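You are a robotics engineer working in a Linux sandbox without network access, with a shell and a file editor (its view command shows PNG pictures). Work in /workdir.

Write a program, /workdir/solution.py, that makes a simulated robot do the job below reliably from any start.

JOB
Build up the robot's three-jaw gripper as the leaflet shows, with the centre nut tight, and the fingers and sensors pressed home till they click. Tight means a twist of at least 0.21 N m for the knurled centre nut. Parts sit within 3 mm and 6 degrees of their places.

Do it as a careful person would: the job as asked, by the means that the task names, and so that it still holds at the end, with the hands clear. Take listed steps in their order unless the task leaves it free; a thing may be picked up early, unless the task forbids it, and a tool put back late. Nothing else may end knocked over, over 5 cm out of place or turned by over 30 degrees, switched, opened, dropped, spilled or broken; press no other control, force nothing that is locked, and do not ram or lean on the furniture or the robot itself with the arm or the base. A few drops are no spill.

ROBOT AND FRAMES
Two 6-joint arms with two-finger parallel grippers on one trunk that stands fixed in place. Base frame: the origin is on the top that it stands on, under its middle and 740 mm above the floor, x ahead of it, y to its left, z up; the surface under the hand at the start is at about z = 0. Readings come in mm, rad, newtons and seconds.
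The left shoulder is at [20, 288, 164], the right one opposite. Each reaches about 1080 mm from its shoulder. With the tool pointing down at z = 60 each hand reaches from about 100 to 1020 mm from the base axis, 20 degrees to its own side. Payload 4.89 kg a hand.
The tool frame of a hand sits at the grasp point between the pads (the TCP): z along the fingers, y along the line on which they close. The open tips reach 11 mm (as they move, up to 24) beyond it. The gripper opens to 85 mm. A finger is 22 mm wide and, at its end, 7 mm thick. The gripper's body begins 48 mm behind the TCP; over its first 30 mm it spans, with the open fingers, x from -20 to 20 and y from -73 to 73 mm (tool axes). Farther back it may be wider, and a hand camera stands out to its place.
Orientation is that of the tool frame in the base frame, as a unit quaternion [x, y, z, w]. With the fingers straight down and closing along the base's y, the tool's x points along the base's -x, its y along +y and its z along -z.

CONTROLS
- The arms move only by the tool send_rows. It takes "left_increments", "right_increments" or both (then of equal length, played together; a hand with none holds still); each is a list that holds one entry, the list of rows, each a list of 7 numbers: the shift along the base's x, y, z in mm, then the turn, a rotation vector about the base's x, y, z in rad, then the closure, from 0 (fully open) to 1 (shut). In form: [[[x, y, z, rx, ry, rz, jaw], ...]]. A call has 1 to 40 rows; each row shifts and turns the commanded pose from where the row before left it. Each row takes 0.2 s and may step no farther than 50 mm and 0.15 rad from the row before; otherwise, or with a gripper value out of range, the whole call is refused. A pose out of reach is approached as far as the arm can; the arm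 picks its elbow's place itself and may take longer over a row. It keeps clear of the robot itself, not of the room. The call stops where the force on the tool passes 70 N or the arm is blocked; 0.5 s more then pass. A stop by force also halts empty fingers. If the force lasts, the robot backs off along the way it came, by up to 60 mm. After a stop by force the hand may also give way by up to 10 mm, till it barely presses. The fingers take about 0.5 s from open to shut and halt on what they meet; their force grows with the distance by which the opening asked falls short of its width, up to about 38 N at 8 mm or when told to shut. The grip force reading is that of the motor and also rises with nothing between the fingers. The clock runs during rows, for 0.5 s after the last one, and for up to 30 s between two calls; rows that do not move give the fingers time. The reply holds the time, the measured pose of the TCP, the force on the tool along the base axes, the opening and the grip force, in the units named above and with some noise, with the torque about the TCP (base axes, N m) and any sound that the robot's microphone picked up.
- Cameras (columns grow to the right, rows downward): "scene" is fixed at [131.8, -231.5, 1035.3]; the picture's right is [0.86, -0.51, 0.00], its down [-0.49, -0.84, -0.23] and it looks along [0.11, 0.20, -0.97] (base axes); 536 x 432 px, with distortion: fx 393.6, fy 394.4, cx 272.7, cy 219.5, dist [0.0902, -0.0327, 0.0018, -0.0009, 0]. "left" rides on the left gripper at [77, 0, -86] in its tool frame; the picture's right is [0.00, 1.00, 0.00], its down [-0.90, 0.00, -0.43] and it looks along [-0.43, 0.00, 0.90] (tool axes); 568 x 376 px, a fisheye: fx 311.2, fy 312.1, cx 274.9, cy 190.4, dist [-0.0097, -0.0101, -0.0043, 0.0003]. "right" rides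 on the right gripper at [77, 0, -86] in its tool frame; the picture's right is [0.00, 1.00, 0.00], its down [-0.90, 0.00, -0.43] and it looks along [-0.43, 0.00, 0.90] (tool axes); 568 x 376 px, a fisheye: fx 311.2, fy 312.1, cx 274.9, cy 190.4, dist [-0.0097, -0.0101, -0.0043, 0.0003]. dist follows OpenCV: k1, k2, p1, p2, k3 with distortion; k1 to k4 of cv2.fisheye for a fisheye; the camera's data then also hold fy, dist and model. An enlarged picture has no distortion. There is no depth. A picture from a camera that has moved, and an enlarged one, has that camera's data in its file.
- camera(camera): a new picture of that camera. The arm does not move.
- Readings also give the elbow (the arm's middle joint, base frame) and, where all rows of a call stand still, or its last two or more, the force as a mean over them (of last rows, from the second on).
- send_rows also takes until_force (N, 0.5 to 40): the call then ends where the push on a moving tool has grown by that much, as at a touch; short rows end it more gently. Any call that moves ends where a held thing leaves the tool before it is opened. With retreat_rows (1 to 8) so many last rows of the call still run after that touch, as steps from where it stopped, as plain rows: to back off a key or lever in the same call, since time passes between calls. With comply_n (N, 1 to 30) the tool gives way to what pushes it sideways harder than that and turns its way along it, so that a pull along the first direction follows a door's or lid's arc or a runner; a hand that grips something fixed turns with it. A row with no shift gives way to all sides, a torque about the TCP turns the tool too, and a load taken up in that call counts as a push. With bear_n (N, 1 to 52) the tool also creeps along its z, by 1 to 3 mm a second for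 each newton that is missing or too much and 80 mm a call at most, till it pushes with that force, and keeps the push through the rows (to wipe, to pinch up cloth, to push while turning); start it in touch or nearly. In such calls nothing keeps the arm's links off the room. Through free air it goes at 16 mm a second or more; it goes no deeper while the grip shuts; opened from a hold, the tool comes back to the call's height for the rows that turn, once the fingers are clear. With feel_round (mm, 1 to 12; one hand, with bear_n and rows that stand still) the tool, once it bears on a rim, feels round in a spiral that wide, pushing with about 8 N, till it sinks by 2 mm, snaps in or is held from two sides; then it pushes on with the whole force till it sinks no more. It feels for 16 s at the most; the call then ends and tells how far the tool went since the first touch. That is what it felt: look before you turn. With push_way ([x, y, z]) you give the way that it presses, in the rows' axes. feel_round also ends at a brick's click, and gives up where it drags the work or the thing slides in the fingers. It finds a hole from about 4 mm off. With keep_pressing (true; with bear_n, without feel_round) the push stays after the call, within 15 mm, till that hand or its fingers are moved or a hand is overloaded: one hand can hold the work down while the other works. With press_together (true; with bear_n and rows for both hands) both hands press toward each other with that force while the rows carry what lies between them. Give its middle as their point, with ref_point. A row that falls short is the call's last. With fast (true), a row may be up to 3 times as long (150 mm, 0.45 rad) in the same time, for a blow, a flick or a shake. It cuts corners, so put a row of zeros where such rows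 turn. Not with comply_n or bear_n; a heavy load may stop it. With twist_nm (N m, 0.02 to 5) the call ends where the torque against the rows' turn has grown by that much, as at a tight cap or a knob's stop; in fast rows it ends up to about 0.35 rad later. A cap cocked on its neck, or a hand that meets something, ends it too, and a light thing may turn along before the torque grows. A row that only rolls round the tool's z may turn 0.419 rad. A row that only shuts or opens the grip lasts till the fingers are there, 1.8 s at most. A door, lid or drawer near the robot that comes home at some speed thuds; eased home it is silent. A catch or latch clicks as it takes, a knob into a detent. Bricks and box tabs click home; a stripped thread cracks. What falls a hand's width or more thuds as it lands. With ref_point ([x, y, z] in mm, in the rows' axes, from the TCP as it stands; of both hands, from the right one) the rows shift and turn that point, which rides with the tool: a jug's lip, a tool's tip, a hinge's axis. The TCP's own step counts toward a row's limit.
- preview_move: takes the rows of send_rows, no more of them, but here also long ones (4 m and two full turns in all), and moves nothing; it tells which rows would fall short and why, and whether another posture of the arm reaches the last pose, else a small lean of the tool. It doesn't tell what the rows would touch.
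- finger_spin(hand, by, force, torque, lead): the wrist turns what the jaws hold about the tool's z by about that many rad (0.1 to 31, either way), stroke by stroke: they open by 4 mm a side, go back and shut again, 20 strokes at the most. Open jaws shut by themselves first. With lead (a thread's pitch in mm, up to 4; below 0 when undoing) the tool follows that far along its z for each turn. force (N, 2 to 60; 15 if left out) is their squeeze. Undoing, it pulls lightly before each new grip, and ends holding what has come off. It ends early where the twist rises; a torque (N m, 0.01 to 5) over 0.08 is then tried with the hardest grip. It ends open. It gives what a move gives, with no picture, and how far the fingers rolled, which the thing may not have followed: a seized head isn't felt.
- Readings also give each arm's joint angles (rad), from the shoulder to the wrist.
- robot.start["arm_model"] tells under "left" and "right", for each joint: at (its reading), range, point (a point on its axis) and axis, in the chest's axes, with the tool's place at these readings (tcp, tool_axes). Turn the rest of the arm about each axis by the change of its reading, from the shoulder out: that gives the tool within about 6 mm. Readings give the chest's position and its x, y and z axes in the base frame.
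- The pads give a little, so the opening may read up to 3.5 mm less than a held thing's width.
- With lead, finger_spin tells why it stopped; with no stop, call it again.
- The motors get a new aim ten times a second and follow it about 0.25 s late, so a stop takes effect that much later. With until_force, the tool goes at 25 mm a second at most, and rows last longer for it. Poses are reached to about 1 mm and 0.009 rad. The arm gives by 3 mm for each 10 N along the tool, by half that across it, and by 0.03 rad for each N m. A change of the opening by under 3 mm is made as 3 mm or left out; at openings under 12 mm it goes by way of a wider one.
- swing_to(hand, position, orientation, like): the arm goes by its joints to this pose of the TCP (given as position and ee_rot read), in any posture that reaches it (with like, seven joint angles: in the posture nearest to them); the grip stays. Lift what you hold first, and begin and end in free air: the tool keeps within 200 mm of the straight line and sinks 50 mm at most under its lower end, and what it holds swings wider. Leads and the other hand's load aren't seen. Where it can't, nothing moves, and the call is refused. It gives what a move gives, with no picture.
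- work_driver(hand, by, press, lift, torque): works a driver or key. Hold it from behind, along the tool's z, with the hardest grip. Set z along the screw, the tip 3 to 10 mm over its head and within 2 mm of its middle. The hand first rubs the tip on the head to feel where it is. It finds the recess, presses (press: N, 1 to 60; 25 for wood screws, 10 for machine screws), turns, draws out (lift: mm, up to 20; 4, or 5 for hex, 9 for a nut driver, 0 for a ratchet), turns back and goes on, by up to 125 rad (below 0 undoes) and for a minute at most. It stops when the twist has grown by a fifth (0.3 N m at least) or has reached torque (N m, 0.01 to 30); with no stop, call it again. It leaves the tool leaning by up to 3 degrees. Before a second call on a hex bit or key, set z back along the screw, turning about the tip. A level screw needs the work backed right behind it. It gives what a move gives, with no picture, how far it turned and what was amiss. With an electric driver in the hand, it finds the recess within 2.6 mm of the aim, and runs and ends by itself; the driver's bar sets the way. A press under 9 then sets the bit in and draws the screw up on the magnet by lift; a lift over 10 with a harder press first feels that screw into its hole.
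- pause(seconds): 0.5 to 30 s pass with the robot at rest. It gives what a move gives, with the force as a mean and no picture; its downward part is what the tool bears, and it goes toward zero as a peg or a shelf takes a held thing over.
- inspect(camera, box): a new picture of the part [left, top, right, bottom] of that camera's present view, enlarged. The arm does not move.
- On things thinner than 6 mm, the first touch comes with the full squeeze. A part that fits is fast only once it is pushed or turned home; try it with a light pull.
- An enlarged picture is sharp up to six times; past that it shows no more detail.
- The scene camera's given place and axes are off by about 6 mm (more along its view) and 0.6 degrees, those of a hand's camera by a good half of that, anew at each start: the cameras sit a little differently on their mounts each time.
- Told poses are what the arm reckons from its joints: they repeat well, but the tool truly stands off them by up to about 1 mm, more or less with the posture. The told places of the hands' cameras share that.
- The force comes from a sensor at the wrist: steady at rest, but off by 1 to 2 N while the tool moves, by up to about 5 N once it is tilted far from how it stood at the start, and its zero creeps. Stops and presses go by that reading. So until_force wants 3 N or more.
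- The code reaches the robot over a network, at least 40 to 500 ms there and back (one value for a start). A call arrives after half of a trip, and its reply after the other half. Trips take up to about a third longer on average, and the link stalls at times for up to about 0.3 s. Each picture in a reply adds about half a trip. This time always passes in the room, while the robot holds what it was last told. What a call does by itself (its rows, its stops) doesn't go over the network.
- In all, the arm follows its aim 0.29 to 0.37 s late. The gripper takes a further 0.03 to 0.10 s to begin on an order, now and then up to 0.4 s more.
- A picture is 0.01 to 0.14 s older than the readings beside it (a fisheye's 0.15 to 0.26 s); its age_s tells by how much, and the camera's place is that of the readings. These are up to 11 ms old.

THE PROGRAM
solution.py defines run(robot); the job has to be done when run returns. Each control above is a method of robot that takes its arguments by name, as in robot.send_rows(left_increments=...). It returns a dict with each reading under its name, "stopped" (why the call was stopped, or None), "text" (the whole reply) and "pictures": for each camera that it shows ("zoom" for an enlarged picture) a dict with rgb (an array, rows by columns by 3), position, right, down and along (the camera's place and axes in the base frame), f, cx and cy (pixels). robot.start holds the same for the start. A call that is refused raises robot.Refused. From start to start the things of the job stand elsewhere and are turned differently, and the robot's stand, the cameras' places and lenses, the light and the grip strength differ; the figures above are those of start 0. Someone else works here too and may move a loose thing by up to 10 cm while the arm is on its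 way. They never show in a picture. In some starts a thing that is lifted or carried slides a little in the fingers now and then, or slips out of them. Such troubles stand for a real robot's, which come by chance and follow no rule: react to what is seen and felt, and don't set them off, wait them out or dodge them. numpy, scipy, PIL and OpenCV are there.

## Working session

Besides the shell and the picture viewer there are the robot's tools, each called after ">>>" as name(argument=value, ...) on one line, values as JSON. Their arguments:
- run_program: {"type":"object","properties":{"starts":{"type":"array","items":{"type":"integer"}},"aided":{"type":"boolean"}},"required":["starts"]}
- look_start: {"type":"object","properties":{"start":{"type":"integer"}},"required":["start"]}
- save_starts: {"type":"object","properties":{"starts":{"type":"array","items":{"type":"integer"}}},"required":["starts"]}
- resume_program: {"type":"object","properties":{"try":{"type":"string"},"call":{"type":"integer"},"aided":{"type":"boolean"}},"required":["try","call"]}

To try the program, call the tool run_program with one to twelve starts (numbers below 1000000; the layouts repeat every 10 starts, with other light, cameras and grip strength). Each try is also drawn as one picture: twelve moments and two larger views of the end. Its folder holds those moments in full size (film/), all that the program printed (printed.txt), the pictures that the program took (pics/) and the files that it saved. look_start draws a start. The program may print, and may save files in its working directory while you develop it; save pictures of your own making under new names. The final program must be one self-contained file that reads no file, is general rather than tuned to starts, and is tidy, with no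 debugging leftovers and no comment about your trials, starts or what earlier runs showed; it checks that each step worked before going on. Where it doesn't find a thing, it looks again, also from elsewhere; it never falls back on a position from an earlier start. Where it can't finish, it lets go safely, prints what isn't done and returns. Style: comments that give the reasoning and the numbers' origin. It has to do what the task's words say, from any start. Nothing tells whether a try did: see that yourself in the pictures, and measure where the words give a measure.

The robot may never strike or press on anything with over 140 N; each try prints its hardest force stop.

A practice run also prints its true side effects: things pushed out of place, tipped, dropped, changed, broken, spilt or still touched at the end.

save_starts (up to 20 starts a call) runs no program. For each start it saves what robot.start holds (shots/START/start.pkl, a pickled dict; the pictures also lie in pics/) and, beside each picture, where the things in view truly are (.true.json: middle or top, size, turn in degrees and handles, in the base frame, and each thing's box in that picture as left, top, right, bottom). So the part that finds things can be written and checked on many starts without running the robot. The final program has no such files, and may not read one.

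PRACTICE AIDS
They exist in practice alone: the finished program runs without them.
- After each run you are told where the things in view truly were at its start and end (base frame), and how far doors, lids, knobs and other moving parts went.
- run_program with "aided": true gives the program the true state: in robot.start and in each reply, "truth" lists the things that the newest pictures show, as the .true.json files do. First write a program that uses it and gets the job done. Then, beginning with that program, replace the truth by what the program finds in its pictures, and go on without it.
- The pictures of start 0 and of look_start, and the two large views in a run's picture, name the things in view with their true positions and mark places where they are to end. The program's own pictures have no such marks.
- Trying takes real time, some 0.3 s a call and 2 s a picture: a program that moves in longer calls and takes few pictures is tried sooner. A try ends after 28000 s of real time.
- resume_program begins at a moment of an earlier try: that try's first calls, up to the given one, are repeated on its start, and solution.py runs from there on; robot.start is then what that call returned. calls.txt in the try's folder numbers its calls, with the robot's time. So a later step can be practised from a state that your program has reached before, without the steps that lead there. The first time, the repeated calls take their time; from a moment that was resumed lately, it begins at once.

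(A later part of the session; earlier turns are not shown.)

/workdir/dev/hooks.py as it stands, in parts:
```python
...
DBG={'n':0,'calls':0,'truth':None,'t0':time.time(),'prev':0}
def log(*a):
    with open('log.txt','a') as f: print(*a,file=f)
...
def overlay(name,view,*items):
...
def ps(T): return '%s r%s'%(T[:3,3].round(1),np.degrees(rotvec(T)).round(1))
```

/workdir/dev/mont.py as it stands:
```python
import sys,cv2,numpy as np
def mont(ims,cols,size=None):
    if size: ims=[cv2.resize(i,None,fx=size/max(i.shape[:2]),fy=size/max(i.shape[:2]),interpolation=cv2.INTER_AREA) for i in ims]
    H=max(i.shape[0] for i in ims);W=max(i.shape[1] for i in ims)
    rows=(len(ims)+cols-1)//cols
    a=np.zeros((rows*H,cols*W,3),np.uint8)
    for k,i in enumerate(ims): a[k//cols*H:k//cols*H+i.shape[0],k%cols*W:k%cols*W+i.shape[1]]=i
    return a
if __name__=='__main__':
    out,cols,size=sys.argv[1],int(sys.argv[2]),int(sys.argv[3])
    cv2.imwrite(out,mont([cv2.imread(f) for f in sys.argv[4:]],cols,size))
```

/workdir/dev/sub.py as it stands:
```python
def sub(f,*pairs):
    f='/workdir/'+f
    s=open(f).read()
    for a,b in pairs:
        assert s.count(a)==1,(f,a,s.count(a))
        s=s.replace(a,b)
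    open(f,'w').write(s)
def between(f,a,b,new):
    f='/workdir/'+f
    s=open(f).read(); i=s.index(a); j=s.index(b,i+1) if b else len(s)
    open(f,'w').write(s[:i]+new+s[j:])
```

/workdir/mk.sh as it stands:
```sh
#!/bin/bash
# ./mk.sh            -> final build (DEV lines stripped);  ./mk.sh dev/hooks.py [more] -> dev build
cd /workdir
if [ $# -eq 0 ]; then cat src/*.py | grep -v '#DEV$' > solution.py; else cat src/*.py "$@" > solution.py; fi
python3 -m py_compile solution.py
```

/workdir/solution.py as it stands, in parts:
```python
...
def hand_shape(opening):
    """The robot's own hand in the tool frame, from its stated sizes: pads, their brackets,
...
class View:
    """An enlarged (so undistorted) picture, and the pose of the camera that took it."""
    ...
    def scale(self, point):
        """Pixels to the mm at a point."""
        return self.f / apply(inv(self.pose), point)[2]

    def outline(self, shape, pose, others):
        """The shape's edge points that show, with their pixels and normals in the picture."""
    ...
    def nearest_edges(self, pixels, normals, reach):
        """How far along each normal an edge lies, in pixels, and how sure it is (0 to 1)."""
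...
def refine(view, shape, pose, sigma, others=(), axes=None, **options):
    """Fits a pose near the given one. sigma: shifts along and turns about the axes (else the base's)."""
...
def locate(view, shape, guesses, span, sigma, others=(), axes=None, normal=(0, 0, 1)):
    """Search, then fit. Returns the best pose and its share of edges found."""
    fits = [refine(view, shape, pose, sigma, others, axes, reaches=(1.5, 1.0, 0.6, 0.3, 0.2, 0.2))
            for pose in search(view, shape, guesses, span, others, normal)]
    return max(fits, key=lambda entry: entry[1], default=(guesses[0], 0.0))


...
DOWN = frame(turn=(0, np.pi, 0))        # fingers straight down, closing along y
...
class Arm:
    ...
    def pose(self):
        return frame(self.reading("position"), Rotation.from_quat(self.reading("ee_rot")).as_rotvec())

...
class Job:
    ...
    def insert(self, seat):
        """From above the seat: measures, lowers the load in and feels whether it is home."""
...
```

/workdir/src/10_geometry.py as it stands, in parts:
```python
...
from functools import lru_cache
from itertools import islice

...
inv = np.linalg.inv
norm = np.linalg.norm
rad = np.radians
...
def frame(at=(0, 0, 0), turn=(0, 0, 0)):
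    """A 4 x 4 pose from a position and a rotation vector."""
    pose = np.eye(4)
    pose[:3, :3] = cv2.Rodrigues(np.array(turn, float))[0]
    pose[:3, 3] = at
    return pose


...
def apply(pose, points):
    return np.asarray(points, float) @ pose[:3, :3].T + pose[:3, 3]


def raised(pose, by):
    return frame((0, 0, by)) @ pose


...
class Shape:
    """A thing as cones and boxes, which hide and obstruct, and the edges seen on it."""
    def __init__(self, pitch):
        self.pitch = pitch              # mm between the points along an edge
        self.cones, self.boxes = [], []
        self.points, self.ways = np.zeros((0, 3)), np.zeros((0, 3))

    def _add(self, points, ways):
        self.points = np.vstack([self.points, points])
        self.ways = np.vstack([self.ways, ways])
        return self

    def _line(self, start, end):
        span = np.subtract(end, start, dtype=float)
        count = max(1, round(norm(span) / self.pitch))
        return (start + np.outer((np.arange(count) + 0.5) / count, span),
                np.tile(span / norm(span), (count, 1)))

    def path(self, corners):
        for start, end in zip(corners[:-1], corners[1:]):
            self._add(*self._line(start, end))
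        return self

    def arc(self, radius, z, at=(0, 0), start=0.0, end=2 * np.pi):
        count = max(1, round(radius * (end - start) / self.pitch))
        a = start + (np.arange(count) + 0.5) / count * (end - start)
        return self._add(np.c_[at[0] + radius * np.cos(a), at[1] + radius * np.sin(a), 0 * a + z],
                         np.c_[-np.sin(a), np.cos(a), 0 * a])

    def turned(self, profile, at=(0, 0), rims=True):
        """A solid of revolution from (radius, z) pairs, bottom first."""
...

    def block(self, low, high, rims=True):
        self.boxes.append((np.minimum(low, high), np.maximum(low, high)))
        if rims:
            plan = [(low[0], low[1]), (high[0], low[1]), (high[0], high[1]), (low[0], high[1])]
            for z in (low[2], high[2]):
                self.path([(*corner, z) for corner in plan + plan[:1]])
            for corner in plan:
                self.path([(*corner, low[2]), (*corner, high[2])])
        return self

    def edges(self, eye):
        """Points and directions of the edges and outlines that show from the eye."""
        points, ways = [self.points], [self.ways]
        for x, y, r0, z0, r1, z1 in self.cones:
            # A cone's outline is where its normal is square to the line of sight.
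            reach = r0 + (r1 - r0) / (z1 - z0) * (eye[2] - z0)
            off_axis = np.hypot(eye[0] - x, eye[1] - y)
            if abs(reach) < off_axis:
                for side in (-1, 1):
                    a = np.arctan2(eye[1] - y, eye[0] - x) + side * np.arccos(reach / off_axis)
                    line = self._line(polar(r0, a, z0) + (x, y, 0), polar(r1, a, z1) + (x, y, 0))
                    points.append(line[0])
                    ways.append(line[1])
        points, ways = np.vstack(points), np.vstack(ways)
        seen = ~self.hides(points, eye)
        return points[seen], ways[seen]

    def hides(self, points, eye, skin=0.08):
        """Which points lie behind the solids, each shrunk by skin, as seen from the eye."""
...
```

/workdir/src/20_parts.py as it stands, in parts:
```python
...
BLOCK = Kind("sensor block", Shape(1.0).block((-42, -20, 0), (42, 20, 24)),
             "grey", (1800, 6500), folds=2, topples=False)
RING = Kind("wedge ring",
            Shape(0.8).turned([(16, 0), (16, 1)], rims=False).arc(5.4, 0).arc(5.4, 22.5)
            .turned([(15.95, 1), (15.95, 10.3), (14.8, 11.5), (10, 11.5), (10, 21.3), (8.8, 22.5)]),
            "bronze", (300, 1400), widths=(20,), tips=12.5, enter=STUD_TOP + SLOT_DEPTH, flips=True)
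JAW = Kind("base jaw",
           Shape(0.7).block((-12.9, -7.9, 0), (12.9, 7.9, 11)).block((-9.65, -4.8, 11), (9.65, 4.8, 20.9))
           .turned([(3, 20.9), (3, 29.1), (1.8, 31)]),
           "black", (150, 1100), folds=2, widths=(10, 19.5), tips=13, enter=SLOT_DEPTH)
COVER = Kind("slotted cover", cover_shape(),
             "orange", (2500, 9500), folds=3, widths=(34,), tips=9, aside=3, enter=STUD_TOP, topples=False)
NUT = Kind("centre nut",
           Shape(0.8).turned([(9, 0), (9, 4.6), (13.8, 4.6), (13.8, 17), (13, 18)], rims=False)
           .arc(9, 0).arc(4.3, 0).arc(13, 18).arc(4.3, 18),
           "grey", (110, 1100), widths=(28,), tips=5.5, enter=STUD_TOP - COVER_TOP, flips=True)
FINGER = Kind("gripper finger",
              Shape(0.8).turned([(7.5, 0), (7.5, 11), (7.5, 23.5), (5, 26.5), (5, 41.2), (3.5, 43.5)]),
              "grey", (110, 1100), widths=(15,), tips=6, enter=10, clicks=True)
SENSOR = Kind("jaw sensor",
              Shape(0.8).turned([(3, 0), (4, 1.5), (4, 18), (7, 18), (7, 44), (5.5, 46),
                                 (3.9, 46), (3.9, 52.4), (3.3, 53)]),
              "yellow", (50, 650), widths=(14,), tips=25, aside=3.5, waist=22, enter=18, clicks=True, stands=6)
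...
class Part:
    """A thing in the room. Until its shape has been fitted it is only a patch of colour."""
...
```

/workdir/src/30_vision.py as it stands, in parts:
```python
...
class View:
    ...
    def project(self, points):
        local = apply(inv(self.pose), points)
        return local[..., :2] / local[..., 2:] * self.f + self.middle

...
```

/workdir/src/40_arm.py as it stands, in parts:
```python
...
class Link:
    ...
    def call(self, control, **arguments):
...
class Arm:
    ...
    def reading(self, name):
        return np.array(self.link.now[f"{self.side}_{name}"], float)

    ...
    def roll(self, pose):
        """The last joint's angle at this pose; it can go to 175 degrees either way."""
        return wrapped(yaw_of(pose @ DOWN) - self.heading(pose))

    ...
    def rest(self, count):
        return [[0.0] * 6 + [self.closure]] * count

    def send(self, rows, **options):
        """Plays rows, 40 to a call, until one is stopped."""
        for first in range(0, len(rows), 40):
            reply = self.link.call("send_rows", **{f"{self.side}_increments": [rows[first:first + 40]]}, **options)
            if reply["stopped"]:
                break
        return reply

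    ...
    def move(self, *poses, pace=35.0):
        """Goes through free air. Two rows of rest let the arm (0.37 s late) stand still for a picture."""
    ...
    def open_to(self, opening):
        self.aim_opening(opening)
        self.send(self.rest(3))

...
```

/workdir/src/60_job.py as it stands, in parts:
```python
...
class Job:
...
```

View /workdir/v/m.jpg

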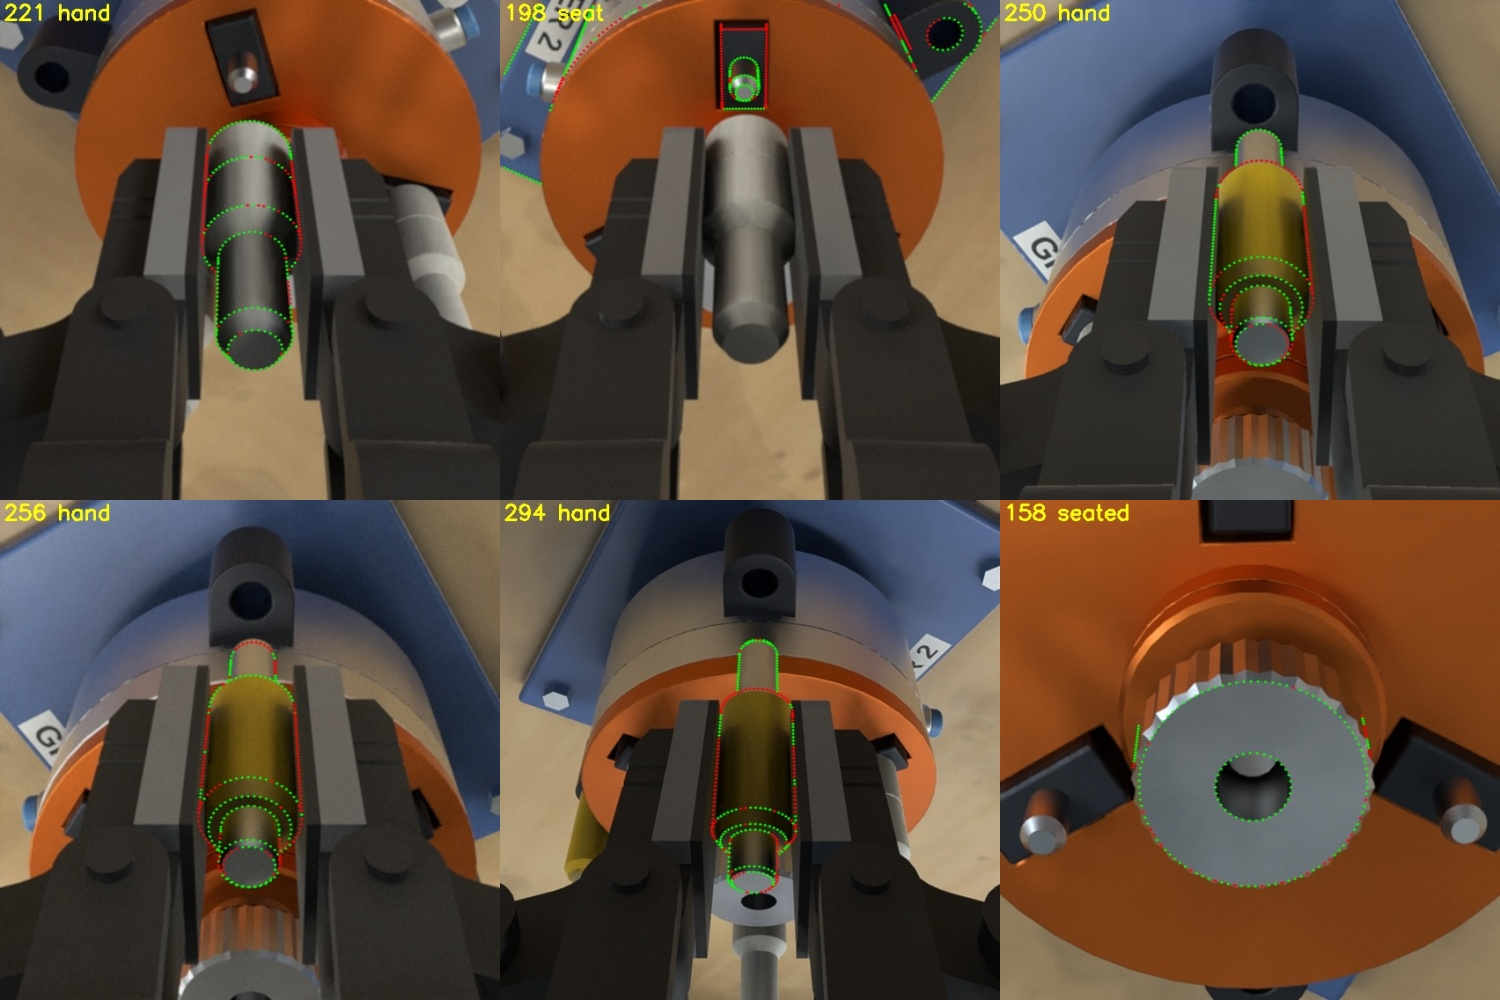

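```bash
cd /workdir && cat > dev/mkresume.py <<'E'
"""usage: mkresume.py RUN STEP -> dev/resume.py with restore(robot); prints call number"""
import sys,pickle,base64,json,numpy as np
run,step=sys.argv[1],int(sys.argv[2])
d=pickle.load(open(f'/workdir/runs/{run}/snap{step:02d}.pkl','rb'))
d['lens']={s:json.load(open(f'/workdir/runs/{sys.argv[3] if len(sys.argv)>3 else run}/pics/000_{s}.json')) for s in ('left','right')}
open('/workdir/dev/resume.py','w').write('''
def restore(robot):
    import base64
    d=pickle.loads(base64.b64decode(%r))
    K={k.name:k for k in (BLOCK,RING,JAW,COVER,NUT,FINGER,SENSOR)}
    st=robot.start
    st['arm_model']={s:{'point':[[60,y,0]]} for s,y in (('left',420),('right',-420))}
    st['pictures']={s:dict(d['lens'][s],rgb=np.zeros((376,568,3),np.uint8)) for s in ('left','right')}
    job=Job(robot); DBG['job']=job; DBG['calls']=d['call']
    for a in job.arms:
        a.mount,a.body,a.closure,a.camera=d['arms'][a.side]
        if a.side==d['arm']: job.arm=a
    b=job.bench; b.body=d['body']; b.furniture.cones=d['cones']
    b.fitted=[(K[n],p) for n,p in d['fitted']]; b.loose=[Part(K[n],p,s) for n,p,s in d['loose']]
    return job
'''%base64.b64encode(pickle.dumps(d)))
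print('call',d['call'])
E
cat > dev/exp4.py <<'E'

def run(robot):
    job=restore(robot); arm=job.arm
    def yaw():
        job.link.call('camera',camera=arm.side); t=[t for t in DBG['truth'] if 'nut' in t['name']][0]; return t['yaw'],t['foot_top_z']
    print('roll',arm.roll(arm.pose),yaw(),ps(arm.pose))
    arm.move(raised(arm.pose,2)); arm.open_to(0); r0=arm.roll(arm.pose)
    print('gripped',arm.reading('moment'),arm.reading('contact_force'),yaw())
    for i in range(22):
        r=arm.send([[0,0,0,0,0,-0.02 if i<10 else -.06,1]]+arm.rest(2))
        print(round(np.degrees(arm.roll(arm.pose)-r0),1),arm.reading('moment'),yaw(),job.link.heard,r['stopped'] or '')
    print(r['text'][:600])
E
python3 dev/mkresume.py 011_start10 6; ./mk.sh dev/hooks.py dev/resume.py dev/exp4.py; sed -n 149,158p runs/011_start10/calls.txt
```

```text
call 158
149 303.2 s send_rows
150 367.1 s finger_spin
151 367.2 s camera
152 429.9 s finger_spin
153 430.0 s camera
154 455.2 s finger_spin
155 455.3 s camera
156 456.9 s send_rows
157 459.0 s send_rows
158 459.1 s inspect
```

>>> resume_program(try="011_start10", call=154, aided=true)

```text
start 10: the program ran to its end; ended at 491 s after 48 calls; force stops 0; side effects: grip nut is still touched; picture: runs/012_start10/film.png
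truly, at the start (base frame, mm): bronze wedge ring middle [165.0, 2.0, 11.0], turned -78.0 degrees; base jaw middle [200.0, 121.0, 16.0], turned -54.0 degrees; base jaw middle [323.0, 150.0, 16.0], turned -58.0 degrees; base jaw middle [331.0, 210.0, 16.0], turned -78.0 degrees; slotted cover middle [243.0, -184.0, 9.0], turned -107.0 degrees; knurled centre nut middle [148.0, 178.0, 9.0], turned -85.0 degrees; gripper finger middle [139.0, -154.0, 22.0], turned -117.0 degrees; gripper finger middle [180.0, -280.0, 22.0], turned -78.0 degrees; gripper finger middle [292.0, -330.0, 22.0], turned -73.0 degrees; jaw sensor middle [93.0, 305.0, 33.0], turned -94.0 degrees; jaw sensor middle [90.0, 261.0, 33.0], turned -94.0 degrees; lid middle [615.0, -550.0, 160.0], turned -90.0 degrees; leaflet middle [654.0, -20.0, 133.0], turned -89.0 degrees; travel mug middle [615.0, -550.0, 77.0], turned -90.0 degrees; tape measure middle [615.0, 380.0, 33.0], turned -65.0 degrees
truly, at the end (base frame, mm): bronze wedge ring middle [260.0, -50.0, 67.0], turned -93.0 degrees; base jaw middle [291.0, -50.0, 71.0], turned 0.0 degrees; base jaw middle [244.0, -22.0, 72.0], turned 120.0 degrees; base jaw middle [244.0, -77.0, 71.0], turned 60.0 degrees; slotted cover middle [260.0, -50.0, 77.0], turned -90.0 degrees; knurled centre nut middle [260.0, -50.0, 95.0], turned -139.0 degrees; gripper finger middle [139.0, -154.0, 22.0], turned -117.0 degrees; gripper finger middle [180.0, -280.0, 22.0], turned -78.0 degrees; gripper finger middle [292.0, -330.0, 22.0], turned -73.0 degrees; jaw sensor middle [93.0, 305.0, 33.0], turned -94.0 degrees; jaw sensor middle [90.0, 261.0, 33.0], turned -94.0 degrees; sensor block middle [92.0, 283.0, 12.0], turned -94.0 degrees; leaflet middle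 [654.0, -20.0, 133.0], turned -89.0 degrees
roll -1.8400059568247995 (-136.0, [86.0, 104.0]) [260.4 -50.7 113.1] r[ -92.  -154.4   -0.2]
gripped [ 0.06 -0.18  0.01] [-1.4 -0.6  0.9] (-136.0, [86.0, 104.0])
-0.5 [-0.03  0.01  0.25] (-136.0, [86.0, 104.0])  
-1.9 [-0.07  0.03  0.19] (-136.0, [86.0, 104.0])  
-2.9 [-0.04 -0.12  0.25] (-136.0, [86.0, 104.0])  
-4.1 [-0.1   0.    0.21] (-137.0, [86.0, 104.0])  
-5.0 [ 0.04 -0.12  0.21] (-137.0, [86.0, 104.0])  
-6.4 [-0.05  0.01  0.17] (-137.0, [86.0, 104.0])  
-7.7 [ 0.02 -0.21  0.17] (-137.0, [86.0, 104.0])  
-8.5 [-0.04 -0.09  0.2 ] (-137.0, [86.0, 104.0])  
-9.9 [-0.03 -0.21  0.14] (-137.0, [86.0, 104.0])  
-11.2 [-0.01 -0.09  0.13] (-137.0, [86.0, 104.0])  
-14.5 [-0.03  0.02  0.14] (-138.0, [86.0, 104.0])  
-17.9 [ 0.02 -0.24  0.22] (-138.0, [86.0, 104.0])  
-21.1 [0.05 0.04 0.26] (-138.0, [86.0, 104.0])  
-24.6 [0.05 0.07 0.21] (-138.0, [86.0, 104.0])  
-28.1 [ 0.02 -0.14  0.25] (-138.0, [86.0, 104.0])  
-31.4 [ 0.02 -0.07  0.21] (-138.0, [86.0, 104.0])  
-35.0 [-0.04 -0.22  0.09] (-138.0, [86.0, 104.0])  
-38.9 [-0.04 -0.23  0.03] (-138.0, [86.0, 104.0])  
-42.2 [0.04 0.06 0.08] (-138.0, [86.0, 104.0])  
-45.2 [0.12 0.06 0.18] (-139.0, [86.0, 104.0])  
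-48.8 [-0.01 -0.15  0.18] (-139.0, [86.0, 104.0])  
-52.3 [-0.07 -0.17  0.17] (-139.0, [86.0, 104.0])  
t: 491.0
left_position: [39.6, 144.4, 700.1]
left_ee_rot: [-0.001, 0.999, 0.0, 0.044]
left_contact_force: [-0.2, -0.4, -0.4]
left_mean force: [-0.02, -0.54, -0.17]
left_moment: [0.08, -0.03, 0.01]
left_opening: 40.0
left_gripper_force: 0.1
left_joint angles: [1.22, -0.073, 0.0, 0.539, 0.496, 1.653, 1.22]
left_elbow: [43.0, 446.8, 587.9]
right_position: [259.9, -50.7, 114.7]
right_ee_rot: [0.838, 0.546, 0.005, -0.002]
right_contact_force: [-0.7, 0.4, -0.4]
right_mean force: [-0.92, 0.36, -0.51]
right_moment: [-0.07, -0.17, 0.17]
right_opening: 28.1
right_gripper_force: 29.8
right_joint angles:
```

```bash
cd /workdir && cat > dev/exp4.py <<'E'

def run(robot):
    job=restore(robot); arm=job.arm
    def yaw():
        job.link.call('camera',camera=arm.side); t=[t for t in DBG['truth'] if 'nut' in t['name']][0]; return t['yaw']
    arm.move(raised(arm.pose,2)); arm.open_to(0); r0=arm.roll(arm.pose)
    def rep(tag,r): print(tag,round(np.degrees(arm.roll(arm.pose)-r0),1),arm.reading('moment')[2],yaw(),job.link.heard,(r['stopped'] or '')[:70])
    for i in range(6):
        rep('undo',arm.send([[0,0,0,0,0,0.03,1]]*(2+2*i)))
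    for tq in (.05,.1,.15,.2,.24,.28,.32,.36,.4,.45):
        arm.open_to(36); arm.open_to(0)
        rep('tq %g'%tq,arm.send([[0,0,0,0,0,-0.02,1]]*(40 if tq<.2 else 15),twist_nm=tq))
E
./mk.sh dev/hooks.py dev/resume.py dev/exp4.py
```

```text
(no output)
```

>>> resume_program(try="011_start10", call=154, aided=true)

```text
start 10: the program ran to its end; ended at 547 s after 54 calls; force stops 0; side effects: grip nut is still touched; picture: runs/013_start10/film.png
truly, at the start (base frame, mm): bronze wedge ring middle [165.0, 2.0, 11.0], turned -78.0 degrees; base jaw middle [200.0, 121.0, 16.0], turned -54.0 degrees; base jaw middle [323.0, 150.0, 16.0], turned -58.0 degrees; base jaw middle [331.0, 210.0, 16.0], turned -78.0 degrees; slotted cover middle [243.0, -184.0, 9.0], turned -107.0 degrees; knurled centre nut middle [148.0, 178.0, 9.0], turned -85.0 degrees; gripper finger middle [139.0, -154.0, 22.0], turned -117.0 degrees; gripper finger middle [180.0, -280.0, 22.0], turned -78.0 degrees; gripper finger middle [292.0, -330.0, 22.0], turned -73.0 degrees; jaw sensor middle [93.0, 305.0, 33.0], turned -94.0 degrees; jaw sensor middle [90.0, 261.0, 33.0], turned -94.0 degrees; lid middle [615.0, -550.0, 160.0], turned -90.0 degrees; leaflet middle [654.0, -20.0, 133.0], turned -89.0 degrees; travel mug middle [615.0, -550.0, 77.0], turned -90.0 degrees; tape measure middle [615.0, 380.0, 33.0], turned -65.0 degrees
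truly, at the end (base frame, mm): base jaw middle [291.0, -50.0, 71.0], turned 0.0 degrees; base jaw middle [244.0, -22.0, 72.0], turned 120.0 degrees; base jaw middle [244.0, -77.0, 71.0], turned 60.0 degrees; slotted cover middle [260.0, -50.0, 77.0], turned -90.0 degrees; knurled centre nut middle [260.0, -50.0, 95.0], turned -136.0 degrees; gripper finger middle [139.0, -154.0, 22.0], turned -117.0 degrees; gripper finger middle [180.0, -280.0, 22.0], turned -78.0 degrees; jaw sensor middle [93.0, 305.0, 33.0], turned -94.0 degrees; jaw sensor middle [90.0, 261.0, 33.0], turned -94.0 degrees; sensor block middle [92.0, 283.0, 12.0], turned -94.0 degrees; leaflet middle [654.0, -20.0, 133.0], turned -89.0 degrees
undo 3.5 -0.21 -135.0  
undo 10.2 -0.23 -132.0  
undo 20.8 -0.08 -122.0  
undo 34.5 -0.02 -108.0  
undo 51.6 -0.03 -91.0  
undo 72.6 -0.02 -69.0  
tq 0.05 27.1 -0.02 -114.0  stopped in row 40 (right hand): the torque grew by the amount asked; t
tq 0.1 20.1 -0.09 -121.0  stopped in row 8 (right hand): the torque grew by the amount asked; th
tq 0.15 18.1 -0.07 -123.0  stopped in row 3 (right hand): the torque grew by the amount asked; th
tq 0.2 11.7 -0.15 -127.0  stopped in row 8 (right hand): the torque grew by the amount asked; th
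tq 0.24 8.6 -0.06 -129.0  stopped in row 4 (right hand): the torque grew by the amount asked; th
tq 0.28 4.3 -0.05 -132.0  stopped in row 5 (right hand): the torque grew by the amount asked; th
tq 0.32 2.9 -0.12 -133.0  stopped in row 3 (right hand): the torque grew by the amount asked; th
tq 0.36 -13.8 0.21 -134.0  
tq 0.4 -30.9 0.19 -135.0  
tq 0.45 -48.2 0.28 -136.0
```

```bash
cd /workdir && python3 - <<'E'
import sys; sys.path.insert(0,'dev')
from sub import *
sub('src/10_geometry.py',
('''        self.points, self.ways = np.zeros((0, 3)), np.zeros((0, 3))

    def _add(self, points, ways):
        self.points = np.vstack([self.points, points])
        self.ways = np.vstack([self.ways, ways])
        return self
''','''        self.points, self.ways = np.zeros((0, 3)), np.zeros((0, 3))
        self.bevels = np.zeros((0, 2, 3))   # of a rounded edge: its radius times its faces' normals

    def _add(self, points, ways, bevel=0.0):
        self.points = np.vstack([self.points, points])
        self.ways = np.vstack([self.ways, ways])
        self.bevels = np.vstack([self.bevels, np.broadcast_to(bevel, (len(points), 2, 3))])
        return self
'''))
between('src/10_geometry.py','    def block(','        for x, y, r0, z0, r1, z1 in self.cones:\n            # A cone','''    def block(self, low, high, rims=True, bevel=0.0):
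        low, high = np.minimum(low, high), np.maximum(low, high)
        self.boxes.append((low, high))
        for axis, signs in product(range(3) if rims else (), product((-1, 1), repeat=2)):
            along, faces = np.eye(3)[axis], np.delete(np.eye(3), axis, 0) * np.c_[list(signs)]
            ends = [(low + high + (faces.sum(0) + end * along) * (high - low)) / 2 for end in (-1, 1)]
            self._add(*self._line(*ends), bevel * faces)
        return self

    def edges(self, eye):
        """Points and directions of the edges and outlines that show from the eye."""
        # A rounded edge shows in its middle if both its faces do, else where the eye grazes it.
        facing = np.einsum("nij,nj->ni", self.bevels, eye - self.points)
        mix = np.where((facing > 0).all(1, keepdims=True), 1, np.abs(facing[:, ::-1]) + 1e-9)
        inset = np.einsum("ni,nij->nj", mix / norm(mix, axis=1, keepdims=True) - 1, self.bevels)
        points, ways = [self.points], [self.ways]
''')
sub('src/10_geometry.py',('''        seen = ~self.hides(points, eye)
''','''        seen = ~self.hides(points, eye)
        points[:len(inset)] += inset
'''),("import islice","import islice, product"))
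E
./mk.sh dev/hooks.py; cat > dev/data.py <<'E'
import sys,os,pickle,json,time,glob,re; sys.path.insert(0,'/workdir');sys.path.insert(0,'/workdir/dev'); os.chdir('/tmp')
from solution import *
from mont import mont
def views(run):
    d=f'/workdir/runs/{run}'
    calls=[int(l.split()[0]) for l in open(d+'/calls.txt') if 'inspect' in l]
    pics=sorted(glob.glob(d+'/pics/*_zoom.png'),key=lambda f:int(os.path.basename(f).split('_')[0])); assert len(calls)==len(pics),(len(calls),len(pics))
    out={}
    for c,p in zip(calls,pics):
        j=json.load(open(p[:-3]+'json')); j['rgb']=cv2.imread(p)[:,:,::-1]; out[c]=j
    return out
CAM=np.eye(4); CAM[:3,:3]=Rotation.from_matrix(np.c_[[0,1,0],[-.9026,0,-.4305],[-.4305,0,.9026]]).as_matrix(); CAM[:3,3]=(77,0,-86)
E
cat > dev/dims4.py <<'E'
from data import *
S={JAW:[],SENSOR:[],FINGER:[],RING:[]}
for run in ('011_start10','011_start12'):
    V=views(run); txt=open(f'/workdir/runs/{run}/log.txt').read()
    num=lambda s:np.array(s.split(),float)
    M={m[0]:frame(num(m[1]),rad(num(m[2]))) for m in re.findall(r'(\w+) mount \[(.*?)\] r\[(.*?)\]',txt)}
    T=re.findall(r'\n([a-z ]+) (left|right) table \[(.*?)\] r\[(.*?)\] \S+ hold \[(.*?)\] r\[(.*?)\]',txt)
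    cs=lambda n:[int(os.path.basename(f)[1:5]) for f in sorted(glob.glob(f'/workdir/runs/{run}/o*_{n}.jpg'))]
    for t,ct,ch in zip(T,cs('table'),cs('hand')):
        k=[k for k in S if k.name==t[0]]
        if not k: continue
        k=k[0]; v=View(V[ct],M[t[1]]); p=frame(num(t[2]),rad(num(t[3]))); p[2,3]=k.stands
        oth=[(Shape(1).block((-30,-30,-6),(30,30,18),rims=False),p)] if k is SENSOR else []
        S[k].append([v,locate(v,k.shape,[p],2,(3,3,.1,.002,.002,.05),oth)[0],oth])
        v=View(V[ch],M[t[1]]); tp=View(V[ch],np.eye(4)).pose@inv(CAM); p=tp@inv(frame(num(t[4]),rad(num(t[5])))@DOWN)
        p=locate(v,k.shape,[p],3,(3,3,.1,.003,.003,.05),[(hand_shape(k.widths[0]+3),tp)])[0]
        tp=tp@frame((0,(inv(tp)@p)[1,3],0))
        S[k].append([v,p,[(hand_shape(k.widths[0]-1.5),tp)]])
pickle.dump({k.name:v for k,v in S.items()},open('/tmp/S.pkl','wb'))
print({k.name:len(v) for k,v in S.items()})
E
cd dev; python3 dims4.py; cat > dims5.py <<'E'
from data import *
S=pickle.load(open('/tmp/S.pkl','rb'))
def jaw(d):
    return (Shape(0.7).block((-d[0],-d[1],0),(d[0],d[1],d[2]),bevel=d[3]).block((-d[4],-d[5],9),(d[4],d[5],d[6]),bevel=d[7])
      .path([(d[4]*x,d[5]*y,d[2]) for x,y in [(1,1),(1,-1),(-1,-1),(-1,1),(1,1)]]).turned([(d[8],d[6]),(d[8],d[9]),(d[10],d[11])]))
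def sensor(d):
    return Shape(.8).turned([(d[0],0),(d[1],d[2]),(d[1],18),(d[3]-1,18)],rims=False).arc(d[1],d[2]).turned([(d[3],d[4]),(d[3],d[5]),(d[6],d[7]),(d[8],d[7]),(d[8],d[9]),(d[10],d[11])])
def finger(d):
    return Shape(.8).turned([(d[0],d[8]),(d[0],d[1]),(d[0],d[2]),(d[3],d[4]),(d[3],d[5]),(d[6],d[7])])
def score(sh,data):
    tot=[]
    for v,p,o in data:
        _,px,n=v.outline(sh,p,o); w=max(.3*v.scale(p[:3,3]),2.2); m,s=v.nearest_edges(px,n,w); tot.append(np.mean(s*np.exp(-(m/(.45*w))**2)))
    return np.mean(tot)
for name,f,d in (('base jaw',jaw,[13,8,11,.7,9.8,4.9,21,.7,3,29.1,1.8,31]),('jaw sensor',sensor,[3,4,1.5,7,18.5,44,5.5,46,3.9,52.4,3.3,53]),('gripper finger',finger,[7.5,11,23.5,5,26.5,41.2,3.5,43.5,0])):
    d=np.array(d,float); data=S[name]
    for it,st in enumerate((.4,.3,.2,.15,.1,.1,.05)):
        sh=f(d); sc=[]
        for e in data:
            z=e[1][2,3]; e[1],s=refine(e[0],sh,e[1],(3,3,.05,.001,.001,.05),e[2]); sc.append(s)
        if it in (0,6): print(name,d.round(2),np.round(sc,2))
        best=score(sh,data)
        for i in range(len(d)):
            for sg in (1,-1):
                e=d.copy(); e[i]+=sg*st; s=score(f(e),data)
                if s>best: best,d=s,e; break
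E
time python3 dims5.py
```

```text
{'base jaw': 12, 'jaw sensor': 8, 'gripper finger': 12, 'wedge ring': 4}
base jaw [13.   8.  11.   0.7  9.8  4.9 21.   0.7  3.  29.1  1.8 31. ] [0.73 0.73 0.74 0.6  0.73 0.49 0.72 0.48 0.7  0.64 0.75 0.54]
base jaw [13.   8.  11.   1.   9.8  4.9 21.   0.5  3.  29.1  1.8 31. ] [0.75 0.84 0.69 0.61 0.76 0.46 0.7  0.52 0.73 0.62 0.76 0.5 ]
jaw sensor [ 3.   4.   1.5  7.  18.5 44.   5.5 46.   3.9 52.4  3.3 53. ] [0.84 0.42 0.93 0.51 0.79 0.65 0.83 0.57]
jaw sensor [ 2.7   3.9   1.7   7.   18.7  44.    5.5  46.    3.8  52.3   3.4  52.95] [0.95 0.51 0.96 0.55 0.92 0.82 0.93 0.79]
gripper finger [ 7.5 11.  23.5  5.  26.5 41.2  3.5 43.5  0. ] [0.8  0.68 0.79 0.8  0.92 0.76 0.9  0.63 0.94 0.75 0.91 0.92]
gripper finger [ 7.5  10.85 23.5   5.   26.5  41.2   3.5  43.5   0.  ] [0.81 0.73 0.79 0.8  0.92 0.84 0.89 0.64 0.94 0.74 0.91 0.92]
real	0m9.329s
user	0m9.395s
sys	0m0.084s
```

```bash
cd /workdir/dev && cat >> dims5.py <<'E'
    if name!='gripper finger':
        for i in ((4,5,7,11) if name=='base jaw' else (1,3)):
            DBG['calls']+=1; overlay('x',data[i][0],(sh,data[i][1],data[i][2]))
            c=data[i][0].project(apply(data[i][1],(0,0,14 if name=='base jaw' else 28))).astype(int); h=150 if i%2 else 190
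            im=cv2.imread('/tmp/o%04d_x.jpg'%DBG['calls'])[max(0,c[1]-h):c[1]+h,c[0]-h*2//3:c[0]+h*2//3]
            IM=globals().setdefault('IM',[]); IM.append(cv2.resize((255*(im/255.)**.6).astype(np.uint8),(440,660),interpolation=cv2.INTER_CUBIC))
cv2.imwrite('/workdir/v/m.jpg',mont(IM,3))
E
python3 dims5.py >/dev/null
```

```text
(no output)
```

View /workdir/v/m.jpg

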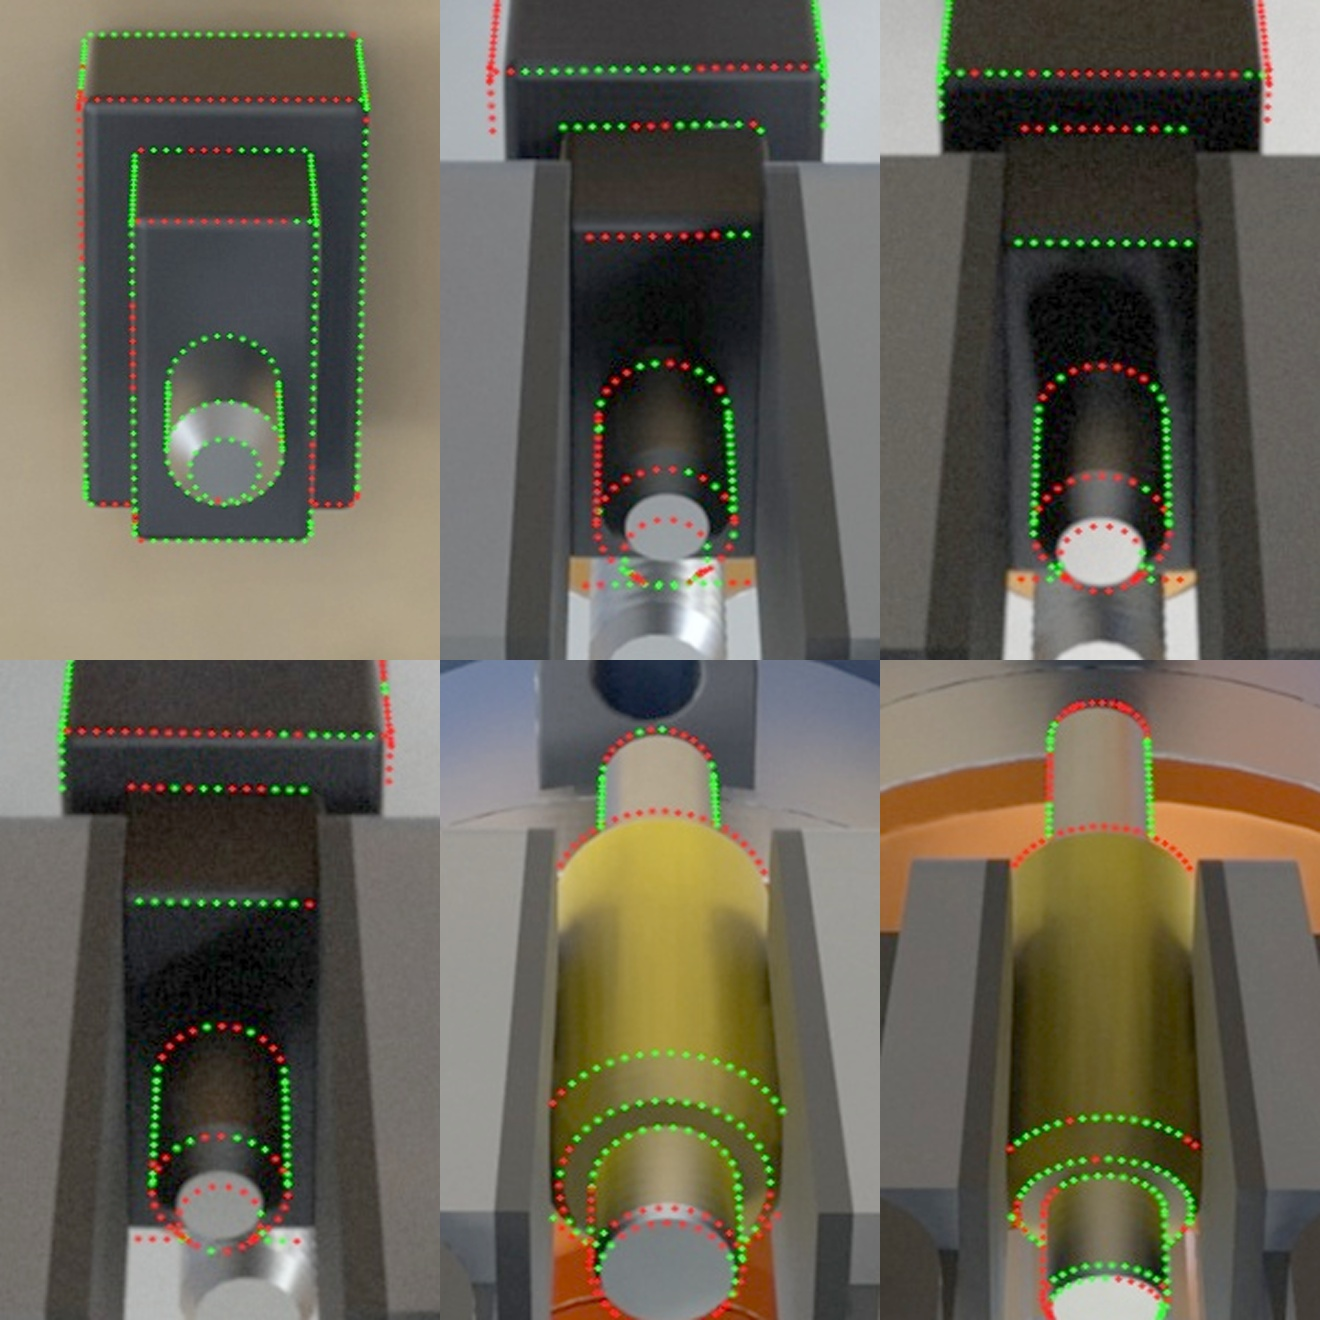

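```bash
cd /workdir/dev && cat > t.py <<'E'
from data import *
V=views('011_start10'); ims=[]
for c in (58,78,98):
    j=V[c]; print({k:v for k,v in j.items() if k!='rgb'},j['rgb'].shape)
    s=1400/j['f']; ims.append(cv2.warpAffine((255*(j['rgb'][:,:,::-1]/255.)**.6).astype(np.uint8),np.array([[s,0,250-s*j['cx']],[0,s,20-s*j['cy']]]),(500,560)))
m=mont(ims,3)
for y in range(0,560,40): m[y,::4]=(0,0,255)
for x in range(0,1500,50): m[::4,x]=(0,0,255)
cv2.imwrite('/workdir/v/m.png',m)
E
python3 t.py
```

```text
{'position': [368.4, -48.1, 213.3], 'right': [-0.0117, -0.9999, 0.0064], 'down': [-0.9026, 0.0133, 0.4303], 'along': [-0.4303, -0.0007, -0.9027], 'f': 1247.6, 'cx': 274.6, 'cy': 126.6, 'age_s': 0.233} (568, 568, 3)
{'position': [206.5, 44.6, 214.3], 'right': [0.8675, 0.4972, 0.0059], 'down': [0.447, -0.7851, 0.4288], 'along': [0.2179, -0.3694, -0.9034], 'f': 1270.1, 'cx': 269.9, 'cy': 137.1, 'age_s': 0.239} (568, 568, 3)
{'position': [205.8, -140.1, 214.4], 'right': [-0.8605, 0.5093, -0.0044], 'down': [0.4581, 0.7779, 0.4302], 'along': [0.2226, 0.3681, -0.9027], 'f': 1257.5, 'cx': 276.8, 'cy': 127.6, 'age_s': 0.238} (568, 568, 3)
```

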